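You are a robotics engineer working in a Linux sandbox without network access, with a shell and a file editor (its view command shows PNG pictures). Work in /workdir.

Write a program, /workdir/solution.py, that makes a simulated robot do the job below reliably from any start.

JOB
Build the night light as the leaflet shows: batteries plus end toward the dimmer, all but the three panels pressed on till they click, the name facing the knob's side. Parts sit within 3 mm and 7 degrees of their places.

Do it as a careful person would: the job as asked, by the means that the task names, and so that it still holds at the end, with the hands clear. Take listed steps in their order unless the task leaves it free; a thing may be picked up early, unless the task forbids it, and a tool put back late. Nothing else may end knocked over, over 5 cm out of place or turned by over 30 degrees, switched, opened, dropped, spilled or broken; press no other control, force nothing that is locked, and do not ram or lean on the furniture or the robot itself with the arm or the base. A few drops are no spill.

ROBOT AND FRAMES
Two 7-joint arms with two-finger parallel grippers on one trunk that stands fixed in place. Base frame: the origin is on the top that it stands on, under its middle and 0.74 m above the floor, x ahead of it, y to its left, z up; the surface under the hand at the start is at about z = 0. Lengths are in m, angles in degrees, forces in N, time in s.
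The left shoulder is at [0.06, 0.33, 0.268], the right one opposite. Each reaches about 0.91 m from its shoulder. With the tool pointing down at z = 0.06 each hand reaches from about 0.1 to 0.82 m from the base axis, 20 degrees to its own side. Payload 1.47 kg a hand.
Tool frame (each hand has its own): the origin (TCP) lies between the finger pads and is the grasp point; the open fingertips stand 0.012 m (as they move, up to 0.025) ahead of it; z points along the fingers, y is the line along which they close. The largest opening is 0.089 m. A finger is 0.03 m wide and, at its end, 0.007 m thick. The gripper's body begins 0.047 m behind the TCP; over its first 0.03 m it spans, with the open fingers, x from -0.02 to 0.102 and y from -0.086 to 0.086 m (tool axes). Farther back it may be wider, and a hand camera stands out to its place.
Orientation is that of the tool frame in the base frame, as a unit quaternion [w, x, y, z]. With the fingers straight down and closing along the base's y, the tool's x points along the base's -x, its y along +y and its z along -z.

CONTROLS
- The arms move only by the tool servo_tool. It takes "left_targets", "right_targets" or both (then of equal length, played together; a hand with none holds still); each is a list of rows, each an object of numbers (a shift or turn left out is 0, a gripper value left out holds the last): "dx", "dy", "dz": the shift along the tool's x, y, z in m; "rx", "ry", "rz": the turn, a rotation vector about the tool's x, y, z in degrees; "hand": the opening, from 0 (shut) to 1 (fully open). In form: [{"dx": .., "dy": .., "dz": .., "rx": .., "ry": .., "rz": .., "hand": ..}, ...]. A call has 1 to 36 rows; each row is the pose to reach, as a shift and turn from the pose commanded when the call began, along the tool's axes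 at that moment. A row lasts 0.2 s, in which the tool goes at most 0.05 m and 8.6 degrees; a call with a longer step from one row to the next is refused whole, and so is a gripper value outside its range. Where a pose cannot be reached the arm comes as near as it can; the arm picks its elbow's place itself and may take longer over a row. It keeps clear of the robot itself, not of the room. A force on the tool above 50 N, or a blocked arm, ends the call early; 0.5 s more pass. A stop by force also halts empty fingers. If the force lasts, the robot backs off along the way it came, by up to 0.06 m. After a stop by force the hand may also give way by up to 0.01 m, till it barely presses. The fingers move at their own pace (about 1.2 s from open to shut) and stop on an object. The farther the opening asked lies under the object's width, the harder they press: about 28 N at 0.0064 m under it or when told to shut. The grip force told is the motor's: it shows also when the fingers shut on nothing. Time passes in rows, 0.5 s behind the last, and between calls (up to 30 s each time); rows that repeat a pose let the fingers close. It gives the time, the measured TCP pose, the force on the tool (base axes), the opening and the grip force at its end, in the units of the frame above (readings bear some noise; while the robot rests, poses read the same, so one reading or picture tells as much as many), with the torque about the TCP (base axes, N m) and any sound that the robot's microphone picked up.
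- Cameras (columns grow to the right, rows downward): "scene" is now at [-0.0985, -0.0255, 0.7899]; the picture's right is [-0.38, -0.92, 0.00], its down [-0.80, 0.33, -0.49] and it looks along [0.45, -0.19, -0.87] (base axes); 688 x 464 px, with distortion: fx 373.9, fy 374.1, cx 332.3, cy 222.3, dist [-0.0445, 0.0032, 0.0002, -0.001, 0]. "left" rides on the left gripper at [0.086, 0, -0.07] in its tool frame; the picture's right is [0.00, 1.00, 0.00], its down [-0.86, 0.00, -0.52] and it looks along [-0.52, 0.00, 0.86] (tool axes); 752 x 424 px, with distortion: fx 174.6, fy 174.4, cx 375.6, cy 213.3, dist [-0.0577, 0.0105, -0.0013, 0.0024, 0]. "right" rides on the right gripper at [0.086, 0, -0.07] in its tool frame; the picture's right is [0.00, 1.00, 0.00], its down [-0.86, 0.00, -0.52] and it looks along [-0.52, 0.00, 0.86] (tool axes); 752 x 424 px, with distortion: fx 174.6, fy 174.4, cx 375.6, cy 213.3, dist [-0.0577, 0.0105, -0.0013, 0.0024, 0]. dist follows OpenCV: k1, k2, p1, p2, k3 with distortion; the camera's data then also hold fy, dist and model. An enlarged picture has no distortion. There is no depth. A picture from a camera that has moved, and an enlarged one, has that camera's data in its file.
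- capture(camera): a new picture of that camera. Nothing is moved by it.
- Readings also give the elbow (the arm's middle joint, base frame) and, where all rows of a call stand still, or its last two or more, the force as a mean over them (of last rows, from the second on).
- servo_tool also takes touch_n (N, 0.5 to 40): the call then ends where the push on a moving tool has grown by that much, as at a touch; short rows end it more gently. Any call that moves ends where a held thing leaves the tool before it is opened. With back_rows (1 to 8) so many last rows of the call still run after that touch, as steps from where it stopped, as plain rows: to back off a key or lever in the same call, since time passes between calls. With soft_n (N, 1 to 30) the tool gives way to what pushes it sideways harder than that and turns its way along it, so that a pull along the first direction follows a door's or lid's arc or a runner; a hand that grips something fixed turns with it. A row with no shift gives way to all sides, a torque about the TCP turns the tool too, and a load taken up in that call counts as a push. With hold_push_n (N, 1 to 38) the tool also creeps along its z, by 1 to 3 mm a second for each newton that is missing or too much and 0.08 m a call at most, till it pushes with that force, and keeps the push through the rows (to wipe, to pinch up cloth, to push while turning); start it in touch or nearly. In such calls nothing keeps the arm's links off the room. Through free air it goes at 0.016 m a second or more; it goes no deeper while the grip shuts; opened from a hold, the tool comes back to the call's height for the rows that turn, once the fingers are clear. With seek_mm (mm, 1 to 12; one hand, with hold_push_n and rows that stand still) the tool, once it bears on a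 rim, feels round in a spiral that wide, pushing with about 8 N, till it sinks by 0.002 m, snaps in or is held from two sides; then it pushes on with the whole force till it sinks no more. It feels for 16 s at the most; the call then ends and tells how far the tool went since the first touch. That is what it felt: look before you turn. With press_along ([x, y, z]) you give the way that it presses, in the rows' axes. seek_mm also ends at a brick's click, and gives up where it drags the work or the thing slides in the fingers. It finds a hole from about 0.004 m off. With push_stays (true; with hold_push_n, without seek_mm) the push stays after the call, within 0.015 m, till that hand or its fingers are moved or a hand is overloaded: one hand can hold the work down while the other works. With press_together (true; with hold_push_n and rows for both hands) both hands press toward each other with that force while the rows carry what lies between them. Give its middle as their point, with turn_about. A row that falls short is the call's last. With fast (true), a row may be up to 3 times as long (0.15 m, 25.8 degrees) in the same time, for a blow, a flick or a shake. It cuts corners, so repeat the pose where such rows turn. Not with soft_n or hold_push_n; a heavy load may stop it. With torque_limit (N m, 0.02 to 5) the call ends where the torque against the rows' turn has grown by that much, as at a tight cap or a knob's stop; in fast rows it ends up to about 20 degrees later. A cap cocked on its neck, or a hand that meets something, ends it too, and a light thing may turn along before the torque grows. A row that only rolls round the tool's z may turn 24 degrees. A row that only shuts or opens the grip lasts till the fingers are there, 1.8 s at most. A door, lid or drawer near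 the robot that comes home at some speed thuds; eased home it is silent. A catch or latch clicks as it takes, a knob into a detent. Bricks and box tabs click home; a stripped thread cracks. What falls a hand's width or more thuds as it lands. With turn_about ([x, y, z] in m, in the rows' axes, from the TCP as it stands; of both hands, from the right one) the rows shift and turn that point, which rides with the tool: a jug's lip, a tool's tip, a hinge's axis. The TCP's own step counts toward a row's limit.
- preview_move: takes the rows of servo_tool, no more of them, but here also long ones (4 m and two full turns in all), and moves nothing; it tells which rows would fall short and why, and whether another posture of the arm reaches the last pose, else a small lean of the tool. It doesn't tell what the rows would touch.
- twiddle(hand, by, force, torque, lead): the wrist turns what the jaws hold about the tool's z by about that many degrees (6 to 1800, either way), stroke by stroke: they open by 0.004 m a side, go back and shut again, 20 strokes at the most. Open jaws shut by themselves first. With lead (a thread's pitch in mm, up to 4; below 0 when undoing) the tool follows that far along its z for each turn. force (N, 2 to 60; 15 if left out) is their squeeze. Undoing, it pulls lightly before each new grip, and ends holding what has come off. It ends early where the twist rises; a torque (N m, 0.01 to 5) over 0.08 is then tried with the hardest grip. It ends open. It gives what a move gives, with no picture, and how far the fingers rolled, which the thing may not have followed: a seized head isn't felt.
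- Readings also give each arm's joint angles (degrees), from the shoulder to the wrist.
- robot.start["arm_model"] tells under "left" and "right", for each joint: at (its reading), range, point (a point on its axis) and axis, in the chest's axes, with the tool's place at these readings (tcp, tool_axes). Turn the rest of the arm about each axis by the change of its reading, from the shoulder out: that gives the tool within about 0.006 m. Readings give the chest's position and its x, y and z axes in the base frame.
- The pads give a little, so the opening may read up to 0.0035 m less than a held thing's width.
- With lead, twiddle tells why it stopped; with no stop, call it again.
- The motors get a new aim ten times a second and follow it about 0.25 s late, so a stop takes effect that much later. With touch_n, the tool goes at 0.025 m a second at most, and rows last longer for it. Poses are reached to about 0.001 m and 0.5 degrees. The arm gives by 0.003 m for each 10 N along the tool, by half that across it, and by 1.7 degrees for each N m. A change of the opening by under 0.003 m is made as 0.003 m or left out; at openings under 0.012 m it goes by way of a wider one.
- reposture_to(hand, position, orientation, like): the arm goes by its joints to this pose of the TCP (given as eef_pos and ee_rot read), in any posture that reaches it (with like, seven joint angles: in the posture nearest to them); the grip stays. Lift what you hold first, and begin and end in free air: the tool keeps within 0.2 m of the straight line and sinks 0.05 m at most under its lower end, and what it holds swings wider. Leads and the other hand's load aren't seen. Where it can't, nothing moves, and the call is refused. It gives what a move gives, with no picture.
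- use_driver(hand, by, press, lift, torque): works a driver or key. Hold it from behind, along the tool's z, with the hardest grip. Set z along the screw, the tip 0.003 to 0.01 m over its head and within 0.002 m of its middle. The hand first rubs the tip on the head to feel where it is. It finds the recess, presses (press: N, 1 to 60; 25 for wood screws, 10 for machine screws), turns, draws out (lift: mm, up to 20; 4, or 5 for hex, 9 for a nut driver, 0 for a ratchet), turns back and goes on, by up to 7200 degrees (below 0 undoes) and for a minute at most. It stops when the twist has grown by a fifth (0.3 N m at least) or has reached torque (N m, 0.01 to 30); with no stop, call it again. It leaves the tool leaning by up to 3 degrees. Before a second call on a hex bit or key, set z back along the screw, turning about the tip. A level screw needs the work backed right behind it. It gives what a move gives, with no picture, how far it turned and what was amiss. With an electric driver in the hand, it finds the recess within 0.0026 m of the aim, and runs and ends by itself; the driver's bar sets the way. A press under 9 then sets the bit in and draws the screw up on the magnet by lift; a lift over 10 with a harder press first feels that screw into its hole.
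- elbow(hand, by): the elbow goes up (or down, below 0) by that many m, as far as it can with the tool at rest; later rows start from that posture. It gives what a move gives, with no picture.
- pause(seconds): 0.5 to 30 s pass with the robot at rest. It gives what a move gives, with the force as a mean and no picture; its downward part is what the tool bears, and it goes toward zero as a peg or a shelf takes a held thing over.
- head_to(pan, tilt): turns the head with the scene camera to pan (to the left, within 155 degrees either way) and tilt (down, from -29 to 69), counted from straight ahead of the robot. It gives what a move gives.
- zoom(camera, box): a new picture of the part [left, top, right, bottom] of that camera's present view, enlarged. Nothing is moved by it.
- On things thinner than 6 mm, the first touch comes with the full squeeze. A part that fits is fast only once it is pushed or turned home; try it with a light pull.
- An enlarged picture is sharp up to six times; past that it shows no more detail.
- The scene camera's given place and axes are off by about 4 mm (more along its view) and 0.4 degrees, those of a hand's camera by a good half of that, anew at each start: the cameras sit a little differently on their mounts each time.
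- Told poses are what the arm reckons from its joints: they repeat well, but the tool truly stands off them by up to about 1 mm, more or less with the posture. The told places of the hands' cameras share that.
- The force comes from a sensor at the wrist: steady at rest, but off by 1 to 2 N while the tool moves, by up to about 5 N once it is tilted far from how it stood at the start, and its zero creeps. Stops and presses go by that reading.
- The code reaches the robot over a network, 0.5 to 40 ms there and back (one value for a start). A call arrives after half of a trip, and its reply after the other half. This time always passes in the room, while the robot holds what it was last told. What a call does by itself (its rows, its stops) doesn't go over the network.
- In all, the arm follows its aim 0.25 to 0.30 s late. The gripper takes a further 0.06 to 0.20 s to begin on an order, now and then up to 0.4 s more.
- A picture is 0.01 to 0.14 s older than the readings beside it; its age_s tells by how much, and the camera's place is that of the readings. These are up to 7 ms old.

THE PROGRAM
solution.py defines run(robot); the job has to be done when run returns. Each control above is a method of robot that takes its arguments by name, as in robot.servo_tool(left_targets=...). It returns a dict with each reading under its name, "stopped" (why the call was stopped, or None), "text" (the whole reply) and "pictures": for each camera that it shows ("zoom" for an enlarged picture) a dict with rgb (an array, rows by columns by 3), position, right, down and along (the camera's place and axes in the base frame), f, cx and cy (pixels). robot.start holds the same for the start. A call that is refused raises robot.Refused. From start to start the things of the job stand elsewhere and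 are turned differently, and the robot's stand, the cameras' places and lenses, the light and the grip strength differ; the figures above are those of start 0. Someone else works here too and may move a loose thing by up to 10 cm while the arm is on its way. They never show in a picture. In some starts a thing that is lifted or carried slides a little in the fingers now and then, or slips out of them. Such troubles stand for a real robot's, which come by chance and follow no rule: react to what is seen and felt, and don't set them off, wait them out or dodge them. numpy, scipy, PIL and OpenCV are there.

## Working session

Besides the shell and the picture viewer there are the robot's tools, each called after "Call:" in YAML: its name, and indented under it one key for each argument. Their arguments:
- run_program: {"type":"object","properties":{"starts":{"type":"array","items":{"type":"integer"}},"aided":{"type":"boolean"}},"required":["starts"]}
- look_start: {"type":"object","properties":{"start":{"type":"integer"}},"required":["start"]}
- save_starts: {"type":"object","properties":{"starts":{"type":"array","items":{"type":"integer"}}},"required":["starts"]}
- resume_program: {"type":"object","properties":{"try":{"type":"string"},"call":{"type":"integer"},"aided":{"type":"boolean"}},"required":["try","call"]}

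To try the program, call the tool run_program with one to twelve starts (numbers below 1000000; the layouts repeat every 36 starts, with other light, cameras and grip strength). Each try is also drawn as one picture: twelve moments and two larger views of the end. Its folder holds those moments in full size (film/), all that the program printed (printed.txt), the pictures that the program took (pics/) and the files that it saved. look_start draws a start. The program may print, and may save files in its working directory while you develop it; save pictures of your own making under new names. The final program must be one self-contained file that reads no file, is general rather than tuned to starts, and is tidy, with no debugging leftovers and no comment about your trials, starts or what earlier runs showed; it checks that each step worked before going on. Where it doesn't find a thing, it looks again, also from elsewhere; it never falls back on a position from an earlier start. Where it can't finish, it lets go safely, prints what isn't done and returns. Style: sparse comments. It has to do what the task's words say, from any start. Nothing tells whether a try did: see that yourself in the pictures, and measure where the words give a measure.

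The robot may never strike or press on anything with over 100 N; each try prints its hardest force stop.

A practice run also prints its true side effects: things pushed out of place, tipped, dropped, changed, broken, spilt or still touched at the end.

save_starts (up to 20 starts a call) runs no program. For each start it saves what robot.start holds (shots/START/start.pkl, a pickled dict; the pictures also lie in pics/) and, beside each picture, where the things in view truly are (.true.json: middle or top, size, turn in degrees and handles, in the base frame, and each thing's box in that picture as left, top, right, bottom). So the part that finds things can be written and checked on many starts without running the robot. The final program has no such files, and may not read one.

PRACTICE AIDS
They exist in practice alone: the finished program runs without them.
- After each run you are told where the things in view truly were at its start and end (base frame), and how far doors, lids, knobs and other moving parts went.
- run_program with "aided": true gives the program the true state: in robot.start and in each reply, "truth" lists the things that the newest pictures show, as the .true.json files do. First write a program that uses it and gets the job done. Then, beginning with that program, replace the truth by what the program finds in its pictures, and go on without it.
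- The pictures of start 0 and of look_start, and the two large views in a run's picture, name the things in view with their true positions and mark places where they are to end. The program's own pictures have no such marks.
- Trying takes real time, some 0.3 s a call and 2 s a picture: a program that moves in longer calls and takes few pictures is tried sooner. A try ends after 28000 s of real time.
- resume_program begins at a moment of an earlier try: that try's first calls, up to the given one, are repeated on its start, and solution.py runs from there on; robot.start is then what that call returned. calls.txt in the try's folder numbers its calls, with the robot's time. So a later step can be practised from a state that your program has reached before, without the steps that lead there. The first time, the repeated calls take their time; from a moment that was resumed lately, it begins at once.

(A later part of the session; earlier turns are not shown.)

```bash
cd /workdir; ls; ls runs | tail -20; wc -l src/*.py; ls runs/018_start1 runs/018_start1/film
```

```text
dev
exp
pics
runs
shots
solution.py
src
start0
014_start5
014_start8
015_start0
015_start1
015_start10
015_start11
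015_start2
015_start3
015_start4
015_start5
015_start6
015_start7
015_start8
015_start9
016_start8
017_start8
018_start1
018_start10
018_start3
018_start7
   81 src/a_geom.py
  279 src/b_solids.py
  121 src/c_arms.py
  117 src/d_parts.py
  217 src/e_room.py
  102 src/f_body.py
   90 src/g_search.py
   79 src/h_eyes.py
  107 src/i_plans.py
  166 src/j_finder.py
  309 src/k_job.py
 1668 total
runs/018_start1:
calls.txt
film
film.png
log.txt
pics
printed.txt
solution.py
v0.pkl
v1.pkl
v10.pkl
v2.pkl
v3.pkl
v4.pkl
v5.pkl
v6.pkl
v7.pkl
v8.pkl
v9.pkl

runs/018_start1/film:
00_0s.png
01_5s.png
02_5s.png
03_11s.png
04_17s.png
05_17s.png
06_17s.png
07_26s.png
08_33s.png
09_38s.png
10_38s.png
11_42s.png
```

```bash
cd /workdir; cat src/k_job.py
```

```text
# ---------------------------------------------------------------- the job

ORDER = (*CELLS, "strip", "cover", "knob", "star", "moon", "name")
THINGS = ("base", "stand", "board", "cover", "strip", *PANELS, *CELLS, "knob")
GIVE = 0.5 * MM
# Where a hand may look from: x, y toward its own side, and the way that its camera faces.
VANTAGES = ((0.3, 0.56, 180), (0.32, 0.08, 180), (0.3, 0.4, 0), (0.28, 0.05, 0), (0.36, 0.3, 180))


class Job:
    def __init__(self, robot):
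        self.body = Body(robot)
        self.room, self.eyes = self.body.room, Eyes(self.body)
        self.finder, self.planner = Finder(self.eyes), Planner(self.room)
        self.done, self.clicks_before = [], {}

    # ---- getting about

    def park(self, hand):
        standing = self.room.standing(other(hand))
        self.body.travel(hand, self.room.rest_for(hand, standing)[0])

    def go(self, column):
        partner = other(column.hand)
        if self.room.way(partner, column.partner) is None:
            self.park(column.hand)
        self.body.travel(partner, column.partner)
        self.body.travel(column.hand, column.posture)
        if column.hand not in self.eyes.calibrated and not self.room.load[column.hand]:
            self.eyes.calibrate(column.hand)

    def guarded(self, hand, target):
        if self.body.slide(hand, target, touch=7):
            raise Trouble(f"the {hand} hand met something")

    def step_aside(self, hand, reaches, low=0.0):
        """Moves sideways for a better view, where the hand can also go lower; returns the step and that depth."""
        tool = self.body.tool[hand]
        for depth, reach in itertools.product((low, low / 2, 0), reaches):
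            steps = [side * reach * tool[:3, 1] for side in (-1, 1)]
            gaps = [self.room.straight(hand, frame(step) @ tool, frame(step - depth * UP) @ tool) for step in steps]
            if max(gaps) > LEAST_ROOM:
                step = steps[np.argmax(gaps)]
                self.guarded(hand, frame(step) @ tool)
                return step, depth
        return np.zeros(3), 0.0

    def rise(self, hand):
        """Straight up to the travel height, and clear of what stands near."""
        lowest = np.min(self.room.standing(hand)[len(self.room.arms[hand].ball_link):] @ (0, 0, 1, -1))
        tops = [corners_of(name, pose)[:, 2].max() + 0.02 for name, pose in self.room.poses.items()
                if name in PANELS and np.linalg.norm((pose - self.body.tool[hand])[:2, 3]) < 0.09]
        height = max([TRAVEL_HEIGHT, *tops]) - lowest
        if height > 0.008:
            self.body.nudge(hand, height * UP)

    # ---- finding

    def survey(self):
        views = [self.eyes.view(camera, picture) for camera, picture in self.eyes.lens.items()]
        self.room.poses["leaflet"] = candidates(views, "leaflet", (0.25, 0.85, -0.6, 0.6), yaws=range(-150, -25, 2))[0][1]
        for hand in HANDS:
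            self.park(hand)
            self.body.grip(hand, FULL_OPENING)
            self.eyes.calibrate(hand)
        self.search(THINGS)

    def search(self, names):
        """Looks for things with the scene camera, then with the hands' cameras."""
        free = [hand for hand in HANDS if not self.room.load[hand]]
        for name in names:
            for gone in (name, *self.finder.riders(name)):
                self.room.poses.pop(gone, None)
        for hand in free:
            self.park(hand)
        missing = self.finder.take_stock(self.eyes.overview(), names)
        for (x, y, yaw), hand in itertools.product(VANTAGES, reversed(free)):
            if not set(missing) & {"base", *ORDER}:
                return
            tool = pointing_down((x, y * np.sign(self.room.arms[hand].shoulder[1]), 0.27), yaw)
            column = self.room.column(hand, tool, 0, FULL_OPENING)
            if column:
                self.body.grip(hand, FULL_OPENING)
                self.go(column)
                ground = apply(tool, list(itertools.product((-0.25, 0.12), (-0.25, 0.25), [0.27])))
                missing = self.finder.take_stock([self.eyes.zoom_on(hand, ground)], missing)
        if set(missing) & {"base", *ORDER}:
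            raise Trouble(f"not found: {', '.join(missing)}")

    # ---- handling

    def holds(self, hand, name):
        return abs(self.room.opening[hand] - HANDLING[name].width * MM) < 2.5 * MM

    def pick(self, name, plan):
        hand, part, grasp = plan.pick.hand, HANDLING[name], plan.grasp
        self.body.grip(hand, part.entry * MM)
        self.go(plan.pick)
        if name in PANELS:
            self.step_aside(hand, (0.085, 0.06))
        views = [self.finder.spot(hand, name)]
        self.body.slide(hand, raised(self.room.poses[name] @ grasp, climb(self.room.poses[name])))
        self.guarded(hand, raised(self.room.poses[name] @ grasp, 2 * BULK[name][0][1][2] + (18 - part.tips) * MM))
        views.append(self.eyes.zoom_on(hand, corners_of(name, self.room.poses[name], 0.008)))
        self.finder.measure_lying(views, name)
        report('near', self, name)
        for height in (0.008, 0.003, 0.0):
            self.guarded(hand, raised(self.room.poses[name] @ grasp, height))
        self.body.grip(hand, 0)
        log('   grip', self.room.opening[hand])
        if not self.holds(hand, name):
            self.body.grip(hand, part.entry * MM)
            raise Trouble(f"the fingers missed the {name}")
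        slack = untwist(inv(self.body.tool[hand]) @ self.room.poses.pop(name) @ grasp) * (1, 0, 1, 0, 1, 0)
        self.room.load[hand] = name, twist(slack) @ inv(grasp)
        self.body.nudge(hand, 0.016 * UP, step=0.008)
        self.rise(hand)

    def bear_down(self, hand, aim, force, depth, till_click=False):
        """Lowers the tool in steps, by depth at most, till it pushes with force. Returns how low it got, and eases off."""
        start, zero, clicks = self.body.tool[hand][2, 3], self.body.force[hand], self.body.clicks
        # The arm gives askew, so a straight push has to be aimed a little toward its shoulder.
        inward = unit((self.room.arms[hand].shoulder - self.body.tool[hand][:3, 3]) * (1, 1, 0))
        strain, felt = np.zeros(3), np.zeros(3)
        for _ in range(24):
            if felt[2] < 2:
                step, strain = -2.2 * MM * UP, np.zeros(3)
            else:
                step = min(force + 1.5 - felt[2], 7) * GIVE * (0.4 * inward - UP)
            if np.linalg.norm(felt) < 1.3:
                step[:2] += 0.7 * (aim - self.body.tool[hand])[:2, 3]
            elif np.linalg.norm(felt[:2]) > 1.2:
                step[:2] += GIVE / 2 * felt[:2]
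            self.body.nudge(hand, step)
            strain, felt = strain + step, self.body.force[hand] - zero
            log('     down', np.round((self.body.tool[hand] - aim)[:3, 3] @ levelled(aim)[:3, :3] * 1e3, 1), np.round(felt @ levelled(aim)[:3, :3], 1), self.body.clicks, level=1.5)
            if felt[2] >= force or start - self.body.tool[hand][2, 3] > depth or (till_click and self.body.clicks > clicks):
                break
        lowest = self.body.tool[hand]
        if felt[2] > 2:
            self.body.nudge(hand, -strain * min(1, felt[2] * GIVE / -strain[2]), step=0.006)
        return lowest, felt[2] > 2

    def insert(self, hand, target):
        """Lowers the held part to the tool pose target; true if it went in."""
        name = self.room.load[hand][0]
        part = HANDLING[name]
        for height in (12, 7, 3.5):
            self.guarded(hand, raised(target, (part.meets + height) * MM))
        log('   aim error', untwist(inv(target) @ self.body.tool[hand]) * [1e3, 1e3, 1e3, 57.3, 57.3, 57.3])
        report('aimed', self, name, hand)
        lowest, bears = self.bear_down(hand, target, 6, (part.meets + 6.5) * MM)
        log('   rests at', round((lowest[2, 3] - target[2, 3]) * 1e3, 1), bears)
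        if not bears:
            raise Trouble(f"nothing is under the {name}")
        return lowest[2, 3] - target[2, 3] < part.rests * MM

    def let_go(self, hand):
        name, load = self.room.load[hand]
        self.room.load[hand], self.room.poses[name] = None, levelled(self.body.tool[hand] @ load)
        self.body.grip(hand, HANDLING[name].release * MM)
        self.body.nudge(hand, 0.012 * UP, step=0.006)
        self.rise(hand)

    def place(self, name, hand):
        part, anchor = HANDLING[name], self.room.anchor
        self.finder.measure_load(hand)
        found = self.planner.to_put(name, self.room.seat(name), hand, inv(self.room.load[hand][1]))
        if not found:
            return self.set_aside(name, hand)
        _, column, twin = found

        def target():
            return self.room.seat(name) @ twin @ inv(self.room.load[hand][1])

        self.go(column)
        step, near = np.zeros(3), (part.meets + 20) * MM
        if name == "cover":
            step, depth = self.step_aside(hand, (0.105, 0.085), TRAVEL_HEIGHT - 0.064)
            near = climb(self.room.seat(name)) - depth
        self.finder.spot(hand, anchor)
        self.room.note(anchor, levelled(self.finder.measure([self.eyes.last], anchor, spread((2, 2, 1), (0.3, 0.3, 1)))))
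        self.clicks_before[name] = self.body.clicks
        for miss in ((0, 0), (0, 0), (0, 0.7), (0, -0.7), (0.9, 0), (-0.9, 0)):
            if not any(miss) and (name != "cover" or step.any()):
                self.guarded(hand, frame(step + near * UP) @ target())
                self.look_close(hand, name)
                step, near = np.zeros(3), near if name != "cover" else (part.meets + 20) * MM
                if name == "cover":
                    self.guarded(hand, raised(target(), self.body.tool[hand][2, 3] - target()[2, 3]))
            if self.insert(hand, frame(self.room.seat(name)[:3, :2] @ miss * MM) @ target()):
                self.let_go(hand)
                self.room.built.append(name)
                self.room.poses[name] = self.room.seat(name)
                report('released', self, name)
                return
            self.body.nudge(hand, 0.012 * UP)
        raise Trouble(f"the {name} does not go in")

    def look_close(self, hand, name):
        anchor, seat = self.room.anchor, self.room.seat(name)
        points = np.vstack([corners_of(anchor, self.room.poses[anchor], 0.004),
                            corners_of(name, self.body.tool[hand] @ self.room.load[hand][1], 0.004)])
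        reach = 0.1 if name in ("cover", "strip") else 0.055
        view = self.eyes.zoom_on(hand, apply(seat, np.clip(apply(inv(seat), points), (-reach, -1, -1), (reach, 1, 1))))
        self.finder.measure_load(hand, view)
        self.room.note(anchor, levelled(self.finder.measure([view], anchor, spread((1.5, 1.5, 0.5), (0.2, 0.2, 0.3)))))
        report('close', self, anchor)

    def set_aside(self, name, hand):
        """Stands the part on a free place from where it can be taken with another grasp."""
        for spot in self.planner.stopovers(name):
            found = self.planner.to_put(name, spot, hand, inv(self.room.load[hand][1]))
            if found:
                _, column, twin = found
                target = spot @ twin @ inv(self.room.load[hand][1])
                self.go(column)
                self.guarded(hand, raised(target, 0.005))
                self.bear_down(hand, target, 3, 0.012)
                return self.let_go(hand)
        raise Trouble(f"the {name} can be put nowhere")

    def confirm(self, hand, name):
        """Sees that the part is in its seat."""
        anchor = self.room.anchor
        self.finder.spot(hand, anchor)
        if name != anchor:
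            seat = self.room.seat(name)
            view = self.eyes.zoom_on(hand, corners_of(name, seat, 0.008))
            fit = self.finder.fit([view], name, raised(seat, HANDLING[name].rests * 0.6 * MM * (name not in PANELS)), spread((2, 2, 1.5), (2, 2, 2)), (4, 2.5, 1.5, 0.8))
            log('   confirm', name, round(fit.score, 2), fit.count, untwist(inv(seat) @ fit.pose) * [1e3, 1e3, 1e3, 57.3, 57.3, 57.3])
            if fit.score < 0.5:
                self.room.built.remove(name)
                raise Lost(name)

    def press(self, name):
        found = self.planner.to_press(name)
        if not found:
            raise Trouble(f"no hand reaches the {name} to press it")
        _, column, grasp = found
        hand = column.hand
        self.go(column)
        self.confirm(hand, name)
        self.body.grip(hand, 0)
        for height in (12, 3):
            self.guarded(hand, raised(self.room.seat(name) @ grasp, (HANDLING[name].rests + height) * MM))
        lowest, bears = self.bear_down(hand, self.room.seat(name) @ grasp, 46, (HANDLING[name].rests + 6.5) * MM, till_click=True)
        log('   pressed to', round((lowest[2, 3] - (self.room.seat(name) @ grasp)[2, 3]) * 1e3, 1), bears)
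        self.body.nudge(hand, 0.01 * UP)
        self.rise(hand)
        if self.body.clicks == self.clicks_before[name]:
            raise Trouble(f"the {name} has not clicked")

    def advance(self, name):
        """Takes the next step with this part."""
        holder = [hand for hand in HANDS if self.room.load[hand]]
        if holder:
            self.place(name, holder[0])
            if name in PANELS and name in self.room.built:
                self.confirm(holder[0], name)
                self.done.append(name)
        elif name in self.room.built:
            if self.body.clicks == self.clicks_before[name]:
                self.press(name)
            self.done.append(name)
        else:
            goals = itertools.chain([self.room.seat(name)], self.planner.stopovers(name))
            plan = next(filter(None, (self.planner.to_carry(name, self.room.poses[name], goal) for goal in goals)), None)
            if not plan:
                raise Trouble(f"no grasp for the {name}")
            log('plan', name, plan.pick.hand, round(plan.merit * 1e3, 1), plan.grasp[:3, 3] * 1e3, round(lean_of(plan.grasp)))
            self.pick(name, plan)

    def recover(self, trouble):
        lost = [trouble.name] if isinstance(trouble, Lost) else []
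        for hand in HANDS:
            if self.room.load[hand] and not self.holds(hand, self.room.load[hand][0]):
                lost.append(self.room.load[hand][0])
                self.room.load[hand] = None
            self.rise(hand)
        if lost:
            self.search(lost)

    def build(self):
        self.survey()
        for name in ORDER:
            troubles = 0
            while name not in self.done:
                try:
                    self.advance(name)
                except Trouble as trouble:
                    print(f"{name}: {trouble}")
                    troubles += 1
                    if troubles > 3:
                        raise
                    self.recover(trouble)


def run(robot):
    job = Job(robot)
    try:
        job.build()
    except Trouble as trouble:
        print(f"Stopped: {trouble}.")
    for hand in HANDS:
        job.park(hand)
    finish(job)
```

```bash
cd /workdir; cat src/e_room.py src/f_body.py
```

```text
# ---------------------------------------------------------------- planning free ways

LEAST_ROOM, ENOUGH_ROOM, TRAVEL_HEIGHT = 0.004, 0.02, 0.13
Column = namedtuple("Column", "merit hand posture partner")


def other(hand):
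    return HANDS[1 - HANDS.index(hand)]


def balls_round(name):
    """Balls that cover a part, in its own frame."""
    pose, half = BULK[name][0]
    cell = max(2 * half.min(), 0.012)
    counts = np.ceil(2 * half / cell - 0.1).astype(int)
    grid = itertools.product(*[((np.arange(n) + 0.5) / n * 2 - 1) * h for n, h in zip(counts, half)])
    centres = apply(pose, list(grid))
    return np.c_[centres, np.full(len(centres), 0.85 * np.linalg.norm(half / counts))]


def ball_gaps(centres, radii, other_centres, other_radii):
    """For each posture, the least gap between two sets of balls."""
    squares = dots(centres, centres)[..., None] + dots(other_centres, other_centres)[..., None, :]
    squares = squares - 2 * centres @ np.swapaxes(other_centres, -1, -2)
    return (np.sqrt(np.maximum(squares, 0)) - radii[:, None] - other_radii).min((1, 2))


def box_gaps(centres, radii, boxes):
    gaps = np.full(len(centres), 1.0)
    for pose, half in boxes:
        out = np.abs(apply(inv(pose), centres)) - half
        distance = np.linalg.norm(np.maximum(out, 0), axis=-1) + np.minimum(out.max(-1), 0)
        gaps = np.minimum(gaps, (distance - radii).min(1))
    return gaps


def awkwardness(q):
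    degrees = np.degrees(np.abs(q))
    return (degrees[:, 2] + 2 * degrees[:, 4] + 12 * np.maximum(degrees[:, 6] - 156, 0)
            + 12 * np.maximum(degrees[:, 3] - 170, 0) + 1000 * (q[:, 5] < 0)) / 100


class Room:
    """What stands where, as far as it is known, and how clear of it an arm can move."""

    def __init__(self, arms):
        self.arms = arms
        self.poses, self.posture, self.opening, self.built = {}, {}, {}, ["base"]
        self.load = dict.fromkeys(HANDS)
        self.barred = {hand: [] for hand in HANDS}
        self.random = np.random.default_rng(0)

    @property
    def anchor(self):
        """The part by which the night light is seen."""
        return "cover" if "cover" in self.built else "base"

    def seat(self, name):
        return self.poses["base"] @ SEATS[name]

    def note(self, name, pose):
        riders = self.built if name == self.anchor else []
        self.poses.update({rider: pose @ inv(SEATS[name]) @ SEATS[rider] for rider in riders}, **{name: pose})

    def boxes(self, ignore=()):
        return [(pose @ place, half) for name, pose in self.poses.items() for place, half in BULK[name][name in ignore:]]

    def hand_bulk(self, opening, load):
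        balls = [hand_balls(opening), finger_balls(opening)]
        if load:
            part = balls_round(load[0])
            balls.append(np.c_[apply(load[1], part[:, :3]), part[:, 3]])
        return np.vstack(balls)

    def bulk(self, hand, q, opening, load):
        """The centres for each posture, the radii and the link of all balls of an arm; 8 is the fingers and load."""
        arm, balls = self.arms[hand], self.hand_bulk(opening, load)
        tool = arm.tool_at(q)
        carried = balls[:, :3] @ np.swapaxes(tool[:, :3, :3], 1, 2) + tool[:, None, :3, 3]
        link = np.where(np.arange(len(balls)) < len(hand_balls(opening)), 7, 8)
        return (np.concatenate([arm.balls(q), carried], 1), np.r_[arm.ball_radius, balls[:, 3]],
                np.r_[arm.ball_link, link])

    def standing(self, hand, load=True):
        centres, radii, _ = self.bulk(hand, self.posture[hand], self.opening[hand], load and self.load[hand])
        return np.c_[centres[0], radii]

    def clearance(self, hand, q, opening, load=None, touching=None, alone=False, floor=0.0):
        """The least gap for each posture. With touching, the fingers may meet the table and those things."""
        centres, radii, link = self.bulk(hand, q, opening, load)
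        robot = np.vstack([MAST_BALLS, self.standing(other(hand))[:3 if alone else None]])
        body, tips = (link > 1) & (link < 8), link == 8
        gaps = [ball_gaps(centres[:, link > 0], radii[link > 0], robot[:, :3], robot[:, 3]),
                box_gaps(centres[:, body], radii[body], self.boxes()),
                box_gaps(centres[:, tips], radii[tips], self.boxes(touching or ())) + (0.008 if touching else 0),
                (centres[..., 2] - radii)[:, body if touching else link > 1].min(1) - floor]
        for far, near in ((link >= 5, link <= 2), (link >= 7, link <= 4), (link == 4, link <= 1)):
            gaps.append(ball_gaps(centres[:, far], radii[far], centres[:, near], radii[near]))
        return np.min(gaps, 0)

    def apart(self, hand, a, b):
        """The farthest that any part of the arm lies from its like in another posture."""
        centres = self.bulk(hand, np.array([a, b]), self.opening[hand], None)[0]
        return np.linalg.norm(centres[0] - centres[1], axis=1).max()

    def is_barred(self, hand, q):
        return any(np.abs(q - barred).max() < 0.1 for barred in self.barred[hand])

    def easy_postures(self, hand, tool):
        q = self.arms[hand].postures(tool)
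        cost = awkwardness(q)
        order = np.argsort(cost)
        order = order[cost[order] < 2.2]
        return q[np.r_[order[:2], order[2::3]][:9]]

    def posture_near(self, hand, tool, q):
        found = self.arms[hand].postures(tool, q[6] + np.radians(np.arange(-12, 12.1, 1)))
        steps = np.abs(found - q) @ (0.3, 1, 0.3, 1, 1, 1, 2)
        return found[steps.argmin()] if len(found) and np.abs(found - q)[steps.argmin()].max() < 1.0 else None

    def rest_postures(self, hand):
        """Postures with the hand high over its own shoulder."""
        inward = -90 * np.sign(self.arms[hand].shoulder[1]) * self.arms[hand].sense
        return np.radians([(inward + swing, lean, 0, 45 - lean / 2, 0, 135 - lean / 2, 0)
                           for swing in (0, 35, -35, 70, -70) for lean in (-20, -44, 0)])

    def rest_for(self, hand, balls):
        """The rest posture that leaves those balls the most room, and that room."""
        q = self.rest_postures(hand)
        centres, radii, _ = self.bulk(hand, q, self.opening[hand], None)
        gaps = np.minimum(ball_gaps(centres, radii, balls[:, :3], balls[:, 3]),
                          self.clearance(hand, q, self.opening[hand], alone=True))
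        gaps -= [0.02 * self.is_barred(hand, posture) for posture in q]
        best = np.argmax(np.minimum(gaps, 0.04) - 0.002 * np.abs(q - self.posture[hand]) @ JOINT_REACH)
        return q[best], gaps[best]

    def column(self, hand, tool, height, opening, load=None, touching=None):
        """The best way to come straight down to tool from that much higher, or None."""
        q = self.easy_postures(hand, tool)
        if not len(q):
            return None
        gaps = self.clearance(hand, q, opening, None, touching, alone=True)
        merits = np.minimum(gaps, ENOUGH_ROOM) - 0.004 * awkwardness(q) - 0.0005 * np.abs(q - self.posture[hand]) @ JOINT_REACH
        for i in np.argsort(-merits)[:3]:
            line = [q[i]]
            for share in (0.5, 1.0) if height else ():
                line.append(None if line[-1] is None else self.posture_near(hand, raised(tool, share * height), line[-1]))
            if gaps[i] < LEAST_ROOM or line[-1] is None or self.is_barred(hand, line[-1]):
                continue
            centres, radii, _ = self.bulk(hand, np.array(line), opening, load)
            rest, gap = self.rest_for(other(hand), np.c_[np.vstack(centres), np.tile(radii, len(line))])
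            gap = min(gap, gaps[i], *self.clearance(hand, np.array(line), opening, None, touching, alone=True),
                      *self.clearance(hand, line[-1], opening, load, alone=True))
            if gap >= LEAST_ROOM:
                return Column(merits[i] - max(min(gaps[i], ENOUGH_ROOM) - gap, 0), hand, line[-1], rest)
        return None

    def straight(self, hand, *tools):
        """The least gap on straight lines from where the tool is through tools."""
        line, here = [self.posture[hand]], self.arms[hand].tool_at(self.posture[hand])[0]
        for tool in tools:
            for _ in range(3):
                line.append(self.posture_near(hand, here @ twist(untwist(inv(here) @ tool) * (1 + (len(line) - 1) % 3) / 3), line[-1]))
                if line[-1] is None:
                    return -1.0
            here = tool
        return self.clearance(hand, np.array(line[1:]), self.opening[hand], self.load[hand]).min()

    def gaps_aloft(self, hand, q):
        return self.clearance(hand, q, self.opening[hand], self.load[hand], floor=TRAVEL_HEIGHT - 0.045)

    def way(self, hand, goal):
        """Postures to pass on the way to goal, or None."""
        start, gaps = self.posture[hand], functools.partial(self.gaps_aloft, hand)
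        ends = gaps(np.array([start, goal]))
        for margin in (0.03, 0.015, 0.005):
            def free(a, b):
                q = np.linspace(a, b, int(np.abs(b - a) @ JOINT_REACH / 0.025) + 2)
                slack = [gap - 0.002 + 0.12 * np.abs(q - end) @ JOINT_REACH for end, gap in zip((start, goal), ends)]
                return np.all(gaps(q) >= np.minimum(margin, np.minimum(*slack)))

            found = [goal] if free(start, goal) else self.search(hand, start, goal, free, margin)
            if found:
                return found
        return None

    def search(self, hand, start, goal, free, margin):
        """The shortest free way through a net of raised and random postures, checked as it is needed."""
        nodes = [start, goal]
        for q, height in itertools.product((start, goal), (0.05, 0.12, 0.22)):
            lifted = self.posture_near(hand, raised(self.arms[hand].tool_at(q)[0], height), q)
            nodes += [] if lifted is None else [lifted]
        low, high = np.minimum(start, goal) - 0.5, np.maximum(start, goal) + 0.5
        q = self.random.uniform(low, high, (160, 7))
        q[:, 1], q[:, 3] = self.random.uniform((-0.9, 0.8), (0.8, 2.8), (160, 2)).T
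        q[:, 2], q[:, 4], q[:, 5], q[:, 6] = 0, 0, np.pi - q[:, 1] - q[:, 3], np.clip(q[:, 6], -2.8, 2.8)
        q = q[(q[:, 5] > 0.1) & (q[:, 5] < 2.8) & (np.abs(q[:, 0]) < 2.9)]
        q = q[self.gaps_aloft(hand, q) > margin + 0.01]
        nodes = np.vstack([nodes, q[:50]])
        lengths, checked = np.abs(nodes[:, None] - nodes) @ JOINT_REACH + 0.1, set()
        for _ in range(120):
            before = shortest_path(lengths, indices=0, return_predecessors=True)[1]
            if before[1] < 0:
                break
            route = [1]
            while route[0]:
                route.insert(0, before[route[0]])
            for a, b in zip(route, route[1:]):
                if (a, b) not in checked and not free(nodes[a], nodes[b]):
                    lengths[a, b] = lengths[b, a] = 0
                    break
                checked.add((a, b))
            else:
                return list(nodes[route[1:]])
        return None


# ---------------------------------------------------------------- moving and taking pictures

ROW_KEYS = ("dx", "dy", "dz", "rx", "ry", "rz")
FULL_OPENING = 0.089
UP = np.array([0.0, 0.0, 1.0])


class Trouble(Exception):
    """A step did not go as it should."""


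def camera_pose(picture):
    axes = np.c_[picture["right"], picture["down"], picture["along"]]
    return frame(picture["position"], Rotation.from_matrix(axes).as_matrix())


class Body:
    """The robot's controls. Every reading is passed on to the room."""

    def __init__(self, robot):
        start = robot.start
        self.robot = robot
        self.room = Room({hand: Arm(start["arm_model"][hand], np.array(start["chest position"])) for hand in HANDS})
        self.tool, self.force, self.clicks, self.at_rest = {}, {}, 0, True
        self.read(start)

    def read(self, reply):
        for hand in HANDS:
            w, *xyz = reply[f"{hand}_ee_rot"]
            self.tool[hand] = frame(reply[f"{hand}_eef_pos"], Rotation.from_quat([*xyz, w]).as_matrix())
            self.force[hand] = np.array(reply[f"{hand}_ft_force"])
            self.room.posture[hand] = np.radians(reply[f"{hand}_joint angles"])
            self.room.opening[hand] = reply[f"{hand}_opening"]
        heard = str(reply.get("heard", ""))
        self.clicks += "snap" in heard or "click" in heard

    def call(self, control, **arguments):
        try:
            reply = getattr(self.robot, control)(**arguments)
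        except self.robot.Refused as refusal:
            raise Trouble(f"{control} was refused: {refusal}") from None
        if "left_eef_pos" in reply:
            self.read(reply)
            self.at_rest = control == "pause"
        return reply

    def shift(self, hand, change, step=0.03, touch=None):
        """Moves the tool straight by change, given in its own frame. True if a touch ended the move."""
        total = untwist(change)
        total[3:] = np.degrees(total[3:])
        count = int(max(np.linalg.norm(total[:3]) / step, np.linalg.norm(total[3:]) / 7) + 1)
        if count > 36:
            half = twist(untwist(change) / 2)
            return self.shift(hand, half, step, touch) or self.shift(hand, inv(half) @ change, step, touch)
        rows = [dict(zip(ROW_KEYS, map(float, total * (i + 1) / count))) for i in range(count)]
        reply = self.call("servo_tool", **{f"{hand}_targets": rows}, **({"touch_n": touch} if touch else {}))
        if "out of reach" in reply["text"]:
            raise Trouble(f"the {hand} hand fell short")
        if reply["stopped"] and not (touch and "as was asked" in reply["stopped"]):
            raise Trouble(reply["stopped"])
        return bool(reply["stopped"])

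    def slide(self, hand, target, step=0.03, touch=None):
        return self.shift(hand, inv(self.tool[hand]) @ target, step, touch)

    def nudge(self, hand, offset, step=0.03, touch=None):
        return self.shift(hand, frame(offset @ self.tool[hand][:3, :3]), step, touch)

    def grip(self, hand, opening):
        row = {"hand": float(min(opening / FULL_OPENING, 1.0))}
        self.call("servo_tool", **{f"{hand}_targets": [row]})
        return self.room.opening[hand]

    def travel(self, hand, goal):
        """Takes the arm to a posture by a free way; one that can't be reached is not planned again."""
        if self.room.apart(hand, goal, self.room.posture[hand]) < 0.004:
            return
        self.room.barred[hand].append(goal)
        way = self.room.way(hand, goal)
        if way is None:
            raise Trouble(f"the {hand} arm has no free way")
        for node in way:
            start = self.room.posture[hand]
            for q in np.linspace(start, node, int(np.abs(node - start)[:6].max() / 1.0) + 2)[1:]:
                tool = self.room.arms[hand].tool_at(q)[0]
                x, y, z, w = Rotation.from_matrix(tool[:3, :3]).as_quat().tolist()
                reply = self.call("reposture_to", hand=hand, position=tool[:3, 3].tolist(),
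                                  orientation=[w, x, y, z], like=np.degrees(q).tolist())
                if reply["stopped"]:
                    raise Trouble(reply["stopped"])
                if self.room.apart(hand, q, self.room.posture[hand]) > 0.02:
                    log('   posture', hand, np.degrees(start).round(), np.degrees(q).round(), np.degrees(self.room.posture[hand]).round())
                if self.room.apart(hand, q, self.room.posture[hand]) > 0.08:
                    raise Trouble(f"the {hand} arm took another posture")
        self.room.barred[hand].pop()

    def picture(self, control, **arguments):
        if not self.at_rest:
            self.call("pause", seconds=0.5)
        return self.call(control, **arguments)["pictures"]
```

```bash
cd /workdir; cat src/g_search.py src/h_eyes.py src/i_plans.py
```

```text
# ---------------------------------------------------------------- finding things in pictures

def marks(kind, inside, outside, place=np.eye(4)):
    """Points in mm that should, and that should not, look like kind; each set weighs one in all."""
    return [(kind, point, sign / len(points)) for points, sign in ((inside, 1), (outside, -1))
            for point in apply(place, np.reshape(points, (-1, 3)) * MM)]


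def patch(kind, length, width, z, x=0.0, y=0.0, rim=7.0):
    along = x + np.linspace(-1, 1, int(length / 25) + 3) * (length / 2 - 4)
    across = y + np.linspace(-1, 1, int(width / 20) + 1 + (width > 20)) * (width / 2 - 4) * (width > 20)
    outside = [(a, y + side * (width / 2 + rim), z) for a in along for side in (-1, 1)]
    outside += [(x + side * (length / 2 + rim), b, z) for b in across for side in (-1, 1)] * 2
    return marks(kind, [(a, b, z) for a in along for b in across], outside)


def on_face(points):
    return [(u, v, 0) for u, v in points]


def leaflet_marks():
    blank = on_face([(-150, 235), (-150, 160), (-50, 160), (50, 160), (150, 155), (145, 110), (145, 30), (50, 22),
                     (-185, 105), (-115, 95), (90, 115), (50, 240), (140, 245)])
    wood = on_face([(120, 215), (145, 210), (170, 203), (115, 68), (140, 66), (165, 66), (20, 68), (45, 62),
                    (70, 54), (-180, 45), (-150, 28), (-125, 40)])
    black = on_face([(-180, 201), (-165, 198), (-150, 194), (-138, 189), (-120, 186)])
    sky = on_face([(-48, 94), (-55, 80), (53, 102), (53, 85)])
    found = marks("wood", wood, blank, SHEET) * 2 + marks("black", black, blank, SHEET) + marks("sky", sky, blank, SHEET)
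    return [(kind, point, weight / 4) for kind, point, weight in found]


def panel_marks(kind, height, radius):
    inside = [(0, 20), (0, 34), *circle(0, height, 0.45 * radius, 5, 90)]
    outside = [(-radius - 6, 20), (radius + 6, 20), *circle(0, height, radius + 7, 5, -20, 220)]
    return marks(kind, on_face(inside), on_face(outside), UPRIGHT)


def round_about(radius, z, count=10):
    return [(x, y, z) for x, y in circle(0, 0, radius, count)]


MARKS = {
    "base": patch("black", 196, 58, 8), "cover": patch("wood", 196, 58, 34, rim=12),
    "stand": patch("wood", 260, 50, 14, rim=10), "board": patch("wood", 90, 100, 6),
    **dict.fromkeys(CELLS, patch("cell", 34.6, 14, 8, x=-7.1, rim=5)),
    "strip": marks("led", [(14 * i, 0, 13.6) for i in range(-5, 6)],
                   [(14 * i, y, 13.6) for i, y in ((-6, 0), (6, 0), *itertools.product((-4, 0, 4), (-1, 1)))
                    for y in [12 * y]]),
    "knob": marks("black", round_about(9, 4) * 1, round_about(21, 4)),
    "star": panel_marks("pink", 56, 22), "moon": panel_marks("yellow", 59, 23), "name": panel_marks("sky", 74, 36),
    "leaflet": leaflet_marks(),
}
THICKENED = {"strip": 1, "knob": 1}


def candidates(views, name, area, rest=np.eye(4), yaws=range(0, 360, 5), count=4):
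    """The likeliest poses, with their merits, of a thing that rests somewhere in area (x0, x1, y0, y1)."""
    step = 0.004 if name == "leaflet" else 0.002
    probes = [(kind, apply(rest, point), weight) for kind, point, weight in MARKS[name]]
    pad = int(max(np.hypot(*point[:2]) for _, point, _ in probes) / step) + 2
    xs, ys = np.arange(area[0], area[1], step), np.arange(area[2], area[3], step)
    grid = np.stack(np.meshgrid(np.arange(-pad, len(xs) + pad) * step + xs[0],
                                np.arange(-pad, len(ys) + pad) * step + ys[0], [0.0], indexing="ij"), -1)[:, :, 0]

    @functools.cache
    def level(kind, z):
        total, seen = 0.0, 1e-6
        for view in views:
            pixels = view.pixels(grid + z * UP)
            clear = view.sample(pixels, view.clear)
            total, seen = total + clear * view.sample(pixels, view.likeness[kind]), seen + clear
        return cv2.dilate(total / seen, None, iterations=THICKENED.get(name, 0))

    best, best_yaw = np.full((len(xs), len(ys)), -1.0), np.zeros((len(xs), len(ys)))
    for yaw in yaws:
        merit, spin = np.zeros(best.shape, np.float32), turn("z", yaw)
        for kind, point, weight in probes:
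            i, j = pad + np.round((spin @ point)[:2] / step).astype(int)
            merit += np.float32(weight) * level(kind, round(point[2] / step) * step)[i:i + len(xs), j:j + len(ys)]
        merit = cv2.GaussianBlur(merit, (0, 0), 1.0)
        best_yaw[merit > best] = yaw
        best = np.maximum(best, merit)
    found = []
    for _ in range(count):
        i, j = np.unravel_index(best.argmax(), best.shape)
        found.append((best[i, j], flat(xs[i], ys[j], 0, best_yaw[i, j]) @ rest))
        best[max(i - 10, 0):i + 11, max(j - 10, 0):j + 11] = -1
    return found


WORK_AREA = (-0.08, 0.64, -0.7, 0.64)


def corners_of(name, pose, margin=0.0):
    signs = np.array(list(itertools.product((-1, 1), repeat=3)))
    return np.vstack([apply(pose @ place, signs * (half + margin)) for place, half in BULK[name]])


class Eyes:
    """Takes pictures as views, with the robot itself masked out."""

    def __init__(self, body):
        self.body, self.room = body, body.room
        self.lens = body.robot.start["pictures"]
        self.head = camera_pose(self.lens["scene"])
        self.mount = {hand: inv(body.tool[hand]) @ camera_pose(self.lens[hand]) for hand in HANDS}
        self.calibrated = set()

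    def pose(self, camera):
        return self.body.tool[camera] @ self.mount[camera] if camera in HANDS else self.head

    def view(self, camera, picture, fingers=False):
        rgb, focal, centre = picture["rgb"], picture["f"], (picture["cx"], picture["cy"])
        if "dist" in picture:
            lens = np.array([[focal, 0, centre[0]], [0, focal, centre[1]], [0, 0, 1]])
            rgb = cv2.undistort(rgb, lens, np.asarray(picture["dist"], float))
        view = View(rgb.astype(np.float32), self.pose(camera), focal, centre)
        view.clear *= cv2.erode(np.uint8(cv2.blur(rgb.max(2), (3, 3)) > 0), np.ones((7, 7)))
        balls = [MAST_BALLS[:-2]]
        for hand in HANDS:
            standing = self.room.standing(hand, load=False)
            balls.append(standing[:np.sum(self.room.arms[hand].ball_link < 5)] if hand == camera else standing)
        if not fingers:
            view.hide_balls(np.vstack(balls))
        if camera in HANDS and not fingers:
            view.hide_solids(hand_solids(self.room.opening[camera]), self.body.tool[camera])
        return view

    def whole(self, camera):
        picture = self.body.picture("capture", camera=camera)[camera]
        if camera not in HANDS:
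            self.head = camera_pose(picture)
        return self.view(camera, picture)

    def zoom_on(self, camera, points, fingers=False):
        lens = self.lens[camera]
        local = apply(inv(self.pose(camera)), points)
        xy = np.clip(local[:, :2] / np.maximum(local[:, 2:], 1e-3), -2, 2)
        squares, (k1, k2) = dots(xy, xy)[:, None], lens["dist"][:2]
        pixels = xy * (1 + k1 * squares + k2 * squares ** 2) * lens["f"] + (lens["cx"], lens["cy"])
        size = np.array(lens["rgb"].shape[1::-1])
        low, high = np.clip([pixels.min(0), pixels.max(0)], 0, size)
        half = np.maximum((high - low) / 2, size / 12)
        middle = np.clip((low + high) / 2, half, size - half)
        box = np.round([*(middle - half), *(middle + half)]).astype(int).tolist()
        self.last = self.view(camera, self.body.picture("zoom", camera=camera, box=box)["zoom"], fingers)
        return self.last

    def overview(self, pan=0, tilt=66):
        """The work area through the scene camera, in six enlarged parts."""
        self.body.call("head_to", pan=pan, tilt=tilt)
        self.whole("scene")
        xs, ys = np.linspace(*WORK_AREA[:2], 3), np.linspace(*WORK_AREA[2:], 4)
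        return [self.zoom_on("scene", list(itertools.product(xs[i:i + 2], ys[j:j + 2], (0.0, 0.06))))
                for i in range(2) for j in range(3)]

    def calibrate(self, hand):
        """Finds how the hand's camera sits from how it sees the open fingers."""
        opening, tool = self.room.opening[hand], self.body.tool[hand]
        solids = finger_solids(opening)
        reach = opening / 2 + 0.022
        view = self.zoom_on(hand, apply(tool, list(itertools.product((-0.022, 0.022), (-reach, reach), (-0.02, 0.02)))), True)
        fit = fit_pose([view], solids, tool, spread((3, 3, 3), (0.25, 0.25, 0.25)), (6, 4, 2, 1, 0.6))
        if fit.score > 0.6:
            self.mount[hand] = inv(fit.pose) @ view.pose
            self.calibrated.add(hand)
        return fit


# ---------------------------------------------------------------- choosing grasps

# In mm: width between the pads, openings to come and to let go with, height of the fingertips on the part,
# how far over its seat it first meets the night light, and how far at most it rests if it went in right.
Handling = namedtuple("Handling", "width entry release tips meets rests")
HANDLING = {
    **dict.fromkeys(CELLS, Handling(14, 26, 20, 4, 9.5, 8)), "strip": Handling(14, 28, 19, 7.7, 5.5, 3.4),
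    "cover": Handling(58, 76, 70, 18, 5, 2.9), "knob": Handling(21, 36, 29, 4, 7, 5.5),
    "star": Handling(4, 20, 14, 51, 12, 3), "name": Handling(4, 20, 14, 78, 12, 3), "moon": Handling(4, 20, 14, 52, 12, 3),
}
Plan = namedtuple("Plan", "merit grasp pick place")


def grasps(name):
    """Tool poses in the part's frame, each with its cost."""
    part = HANDLING[name]
    offsets = {"strip": (0, 25, -25, 50, -50), "cover": (0, 30, -30, 60, -60)}.get(name, (0,))
    tilts = (0,) if name in CELLS else (0, 15, -15, 30, -30)
    rolls = (0, 12, -12, 24, -24) if name in CELLS else (0,)
    yaws = range(0, 360, 30) if name == "knob" else (0, 180)
    for offset, yaw, tilt, roll in itertools.product(offsets, yaws, tilts, rolls):
        tips = part.tips + (13 * np.sin(np.radians(abs(tilt))) if name in ("strip", "knob") else 0)
        axis = 7 if name in CELLS else tips
        pivot = pointing_down((offset * MM, 0, axis * MM), yaw) @ frame(rotation=turn("y", tilt) @ turn("x", roll))
        cost = (abs(offset) / 15 + abs(tilt) / (2 if name == "strip" else 5) + abs(roll) / 4) * MM
        yield cost, pivot @ frame((0, 0, (axis - tips) * MM - tip_lead(part.width * MM)))


def twins(name, pose):
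    """The poses in which a part looks and works the same."""
    if name in CELLS:
        return [pose @ LYING @ flat(0, 0, 0, roll) @ inv(LYING) for roll in range(-24, 25, 12)]
    return [pose @ flat(0, 0, 0, yaw) for yaw in range(0, 360, {"knob": 30, "strip": 180}.get(name, 360))]


def level_jaws(name, tool):
    return name not in CELLS or abs(tool[2, 1]) < 0.1


def climb(pose):
    """How far a part has to be raised from there to travel."""
    return max(TRAVEL_HEIGHT - pose[2, 3], 0.04)


def best_of(options):
    return max(filter(None, options), key=lambda option: option[0], default=None)


class Planner:
    def __init__(self, room):
        self.room = room

    def to_pick(self, name, pose, hand, grasp):
        touching = [name, *(["board"] if name in CELLS else ["stand"] if name in PANELS else [])]
        known, self.room.poses = self.room.poses, {n: p for n, p in self.room.poses.items() if n != name}
        column = self.room.column(hand, pose @ grasp, climb(pose), HANDLING[name].entry * MM, (name, inv(grasp)), touching)
        self.room.poses = known
        return column

    def to_put(self, name, pose, hand, grasp):
        """The best column for putting the part there, and which of its twin poses goes with it."""
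        options = []
        for twin in twins(name, pose):
            if level_jaws(name, twin @ grasp):
                column = self.room.column(hand, twin @ grasp, climb(pose), HANDLING[name].release * MM,
                                          (name, inv(grasp)), self.room.built + [name])
                options.append(column and (column.merit, column, inv(pose) @ twin))
        return best_of(options)

    def to_carry(self, name, start, goal):
        best = None
        for cost, grasp in sorted(grasps(name), key=lambda option: option[0]):
            if best and best.merit > ENOUGH_ROOM - 0.005 - cost:
                break
            for hand in HANDS:
                pick = self.to_pick(name, start, hand, grasp)
                put = pick and (not best or pick.merit - cost > best.merit) and self.to_put(name, goal, hand, grasp)
                best = best_of([best, put and Plan(min(pick.merit, put[0]) - cost, grasp, pick, put)])
        return best

    def stopovers(self, name):
        """Free places on the table from which the part can be carried to its seat."""
        balls = balls_round(name)
        spots = [flat(x, y, 0, yaw) for x in np.arange(0.2, 0.46, 0.04) for y in np.arange(-0.3, 0.26, 0.04)
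                 for yaw in range(0, 180, 30)]
        gaps = box_gaps(np.array([apply(spot, balls[:, :3]) for spot in spots]), balls[:, 3], self.room.boxes([name]))
        merits = np.minimum(gaps, 0.05) - 0.05 * np.linalg.norm(np.array(spots)[:, :2, 3] - (0.3, 0), axis=1)
        for i in np.argsort(-merits)[:60:6] if name not in PANELS else ():
            if gaps[i] > 0.015 and self.to_carry(name, spots[i], self.room.seat(name)):
                yield spots[i]

    def to_press(self, name, offset=0.0):
        """The best column for pressing on the part's top with the shut fingertips, and the tool's pose on the part."""
        top, best = 2 * BULK[name][0][1][2], None
        round_part = name in ("knob", "cover")
        for roll in (0, 12, -12, 24, -24):
            if best and best[0] > ENOUGH_ROOM - 0.005 - abs(roll) / 3 * MM:
                break
            for yaw, hand in itertools.product(range(0, 360, 30 if round_part else 180), HANDS):
                edge = pointing_down((offset, 0, top), yaw) @ frame(rotation=turn("x", roll))
                grasp = edge @ frame((0, -0.006 * np.sign(roll), -tip_lead(0)))
                column = self.room.column(hand, self.room.seat(name) @ grasp, climb(self.room.seat(name)) - top, 0.0,
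                                          touching=self.room.built + [name])
                best = best_of([best, column and (column.merit - abs(roll) / 3 * MM, column, grasp)])
        return best
```

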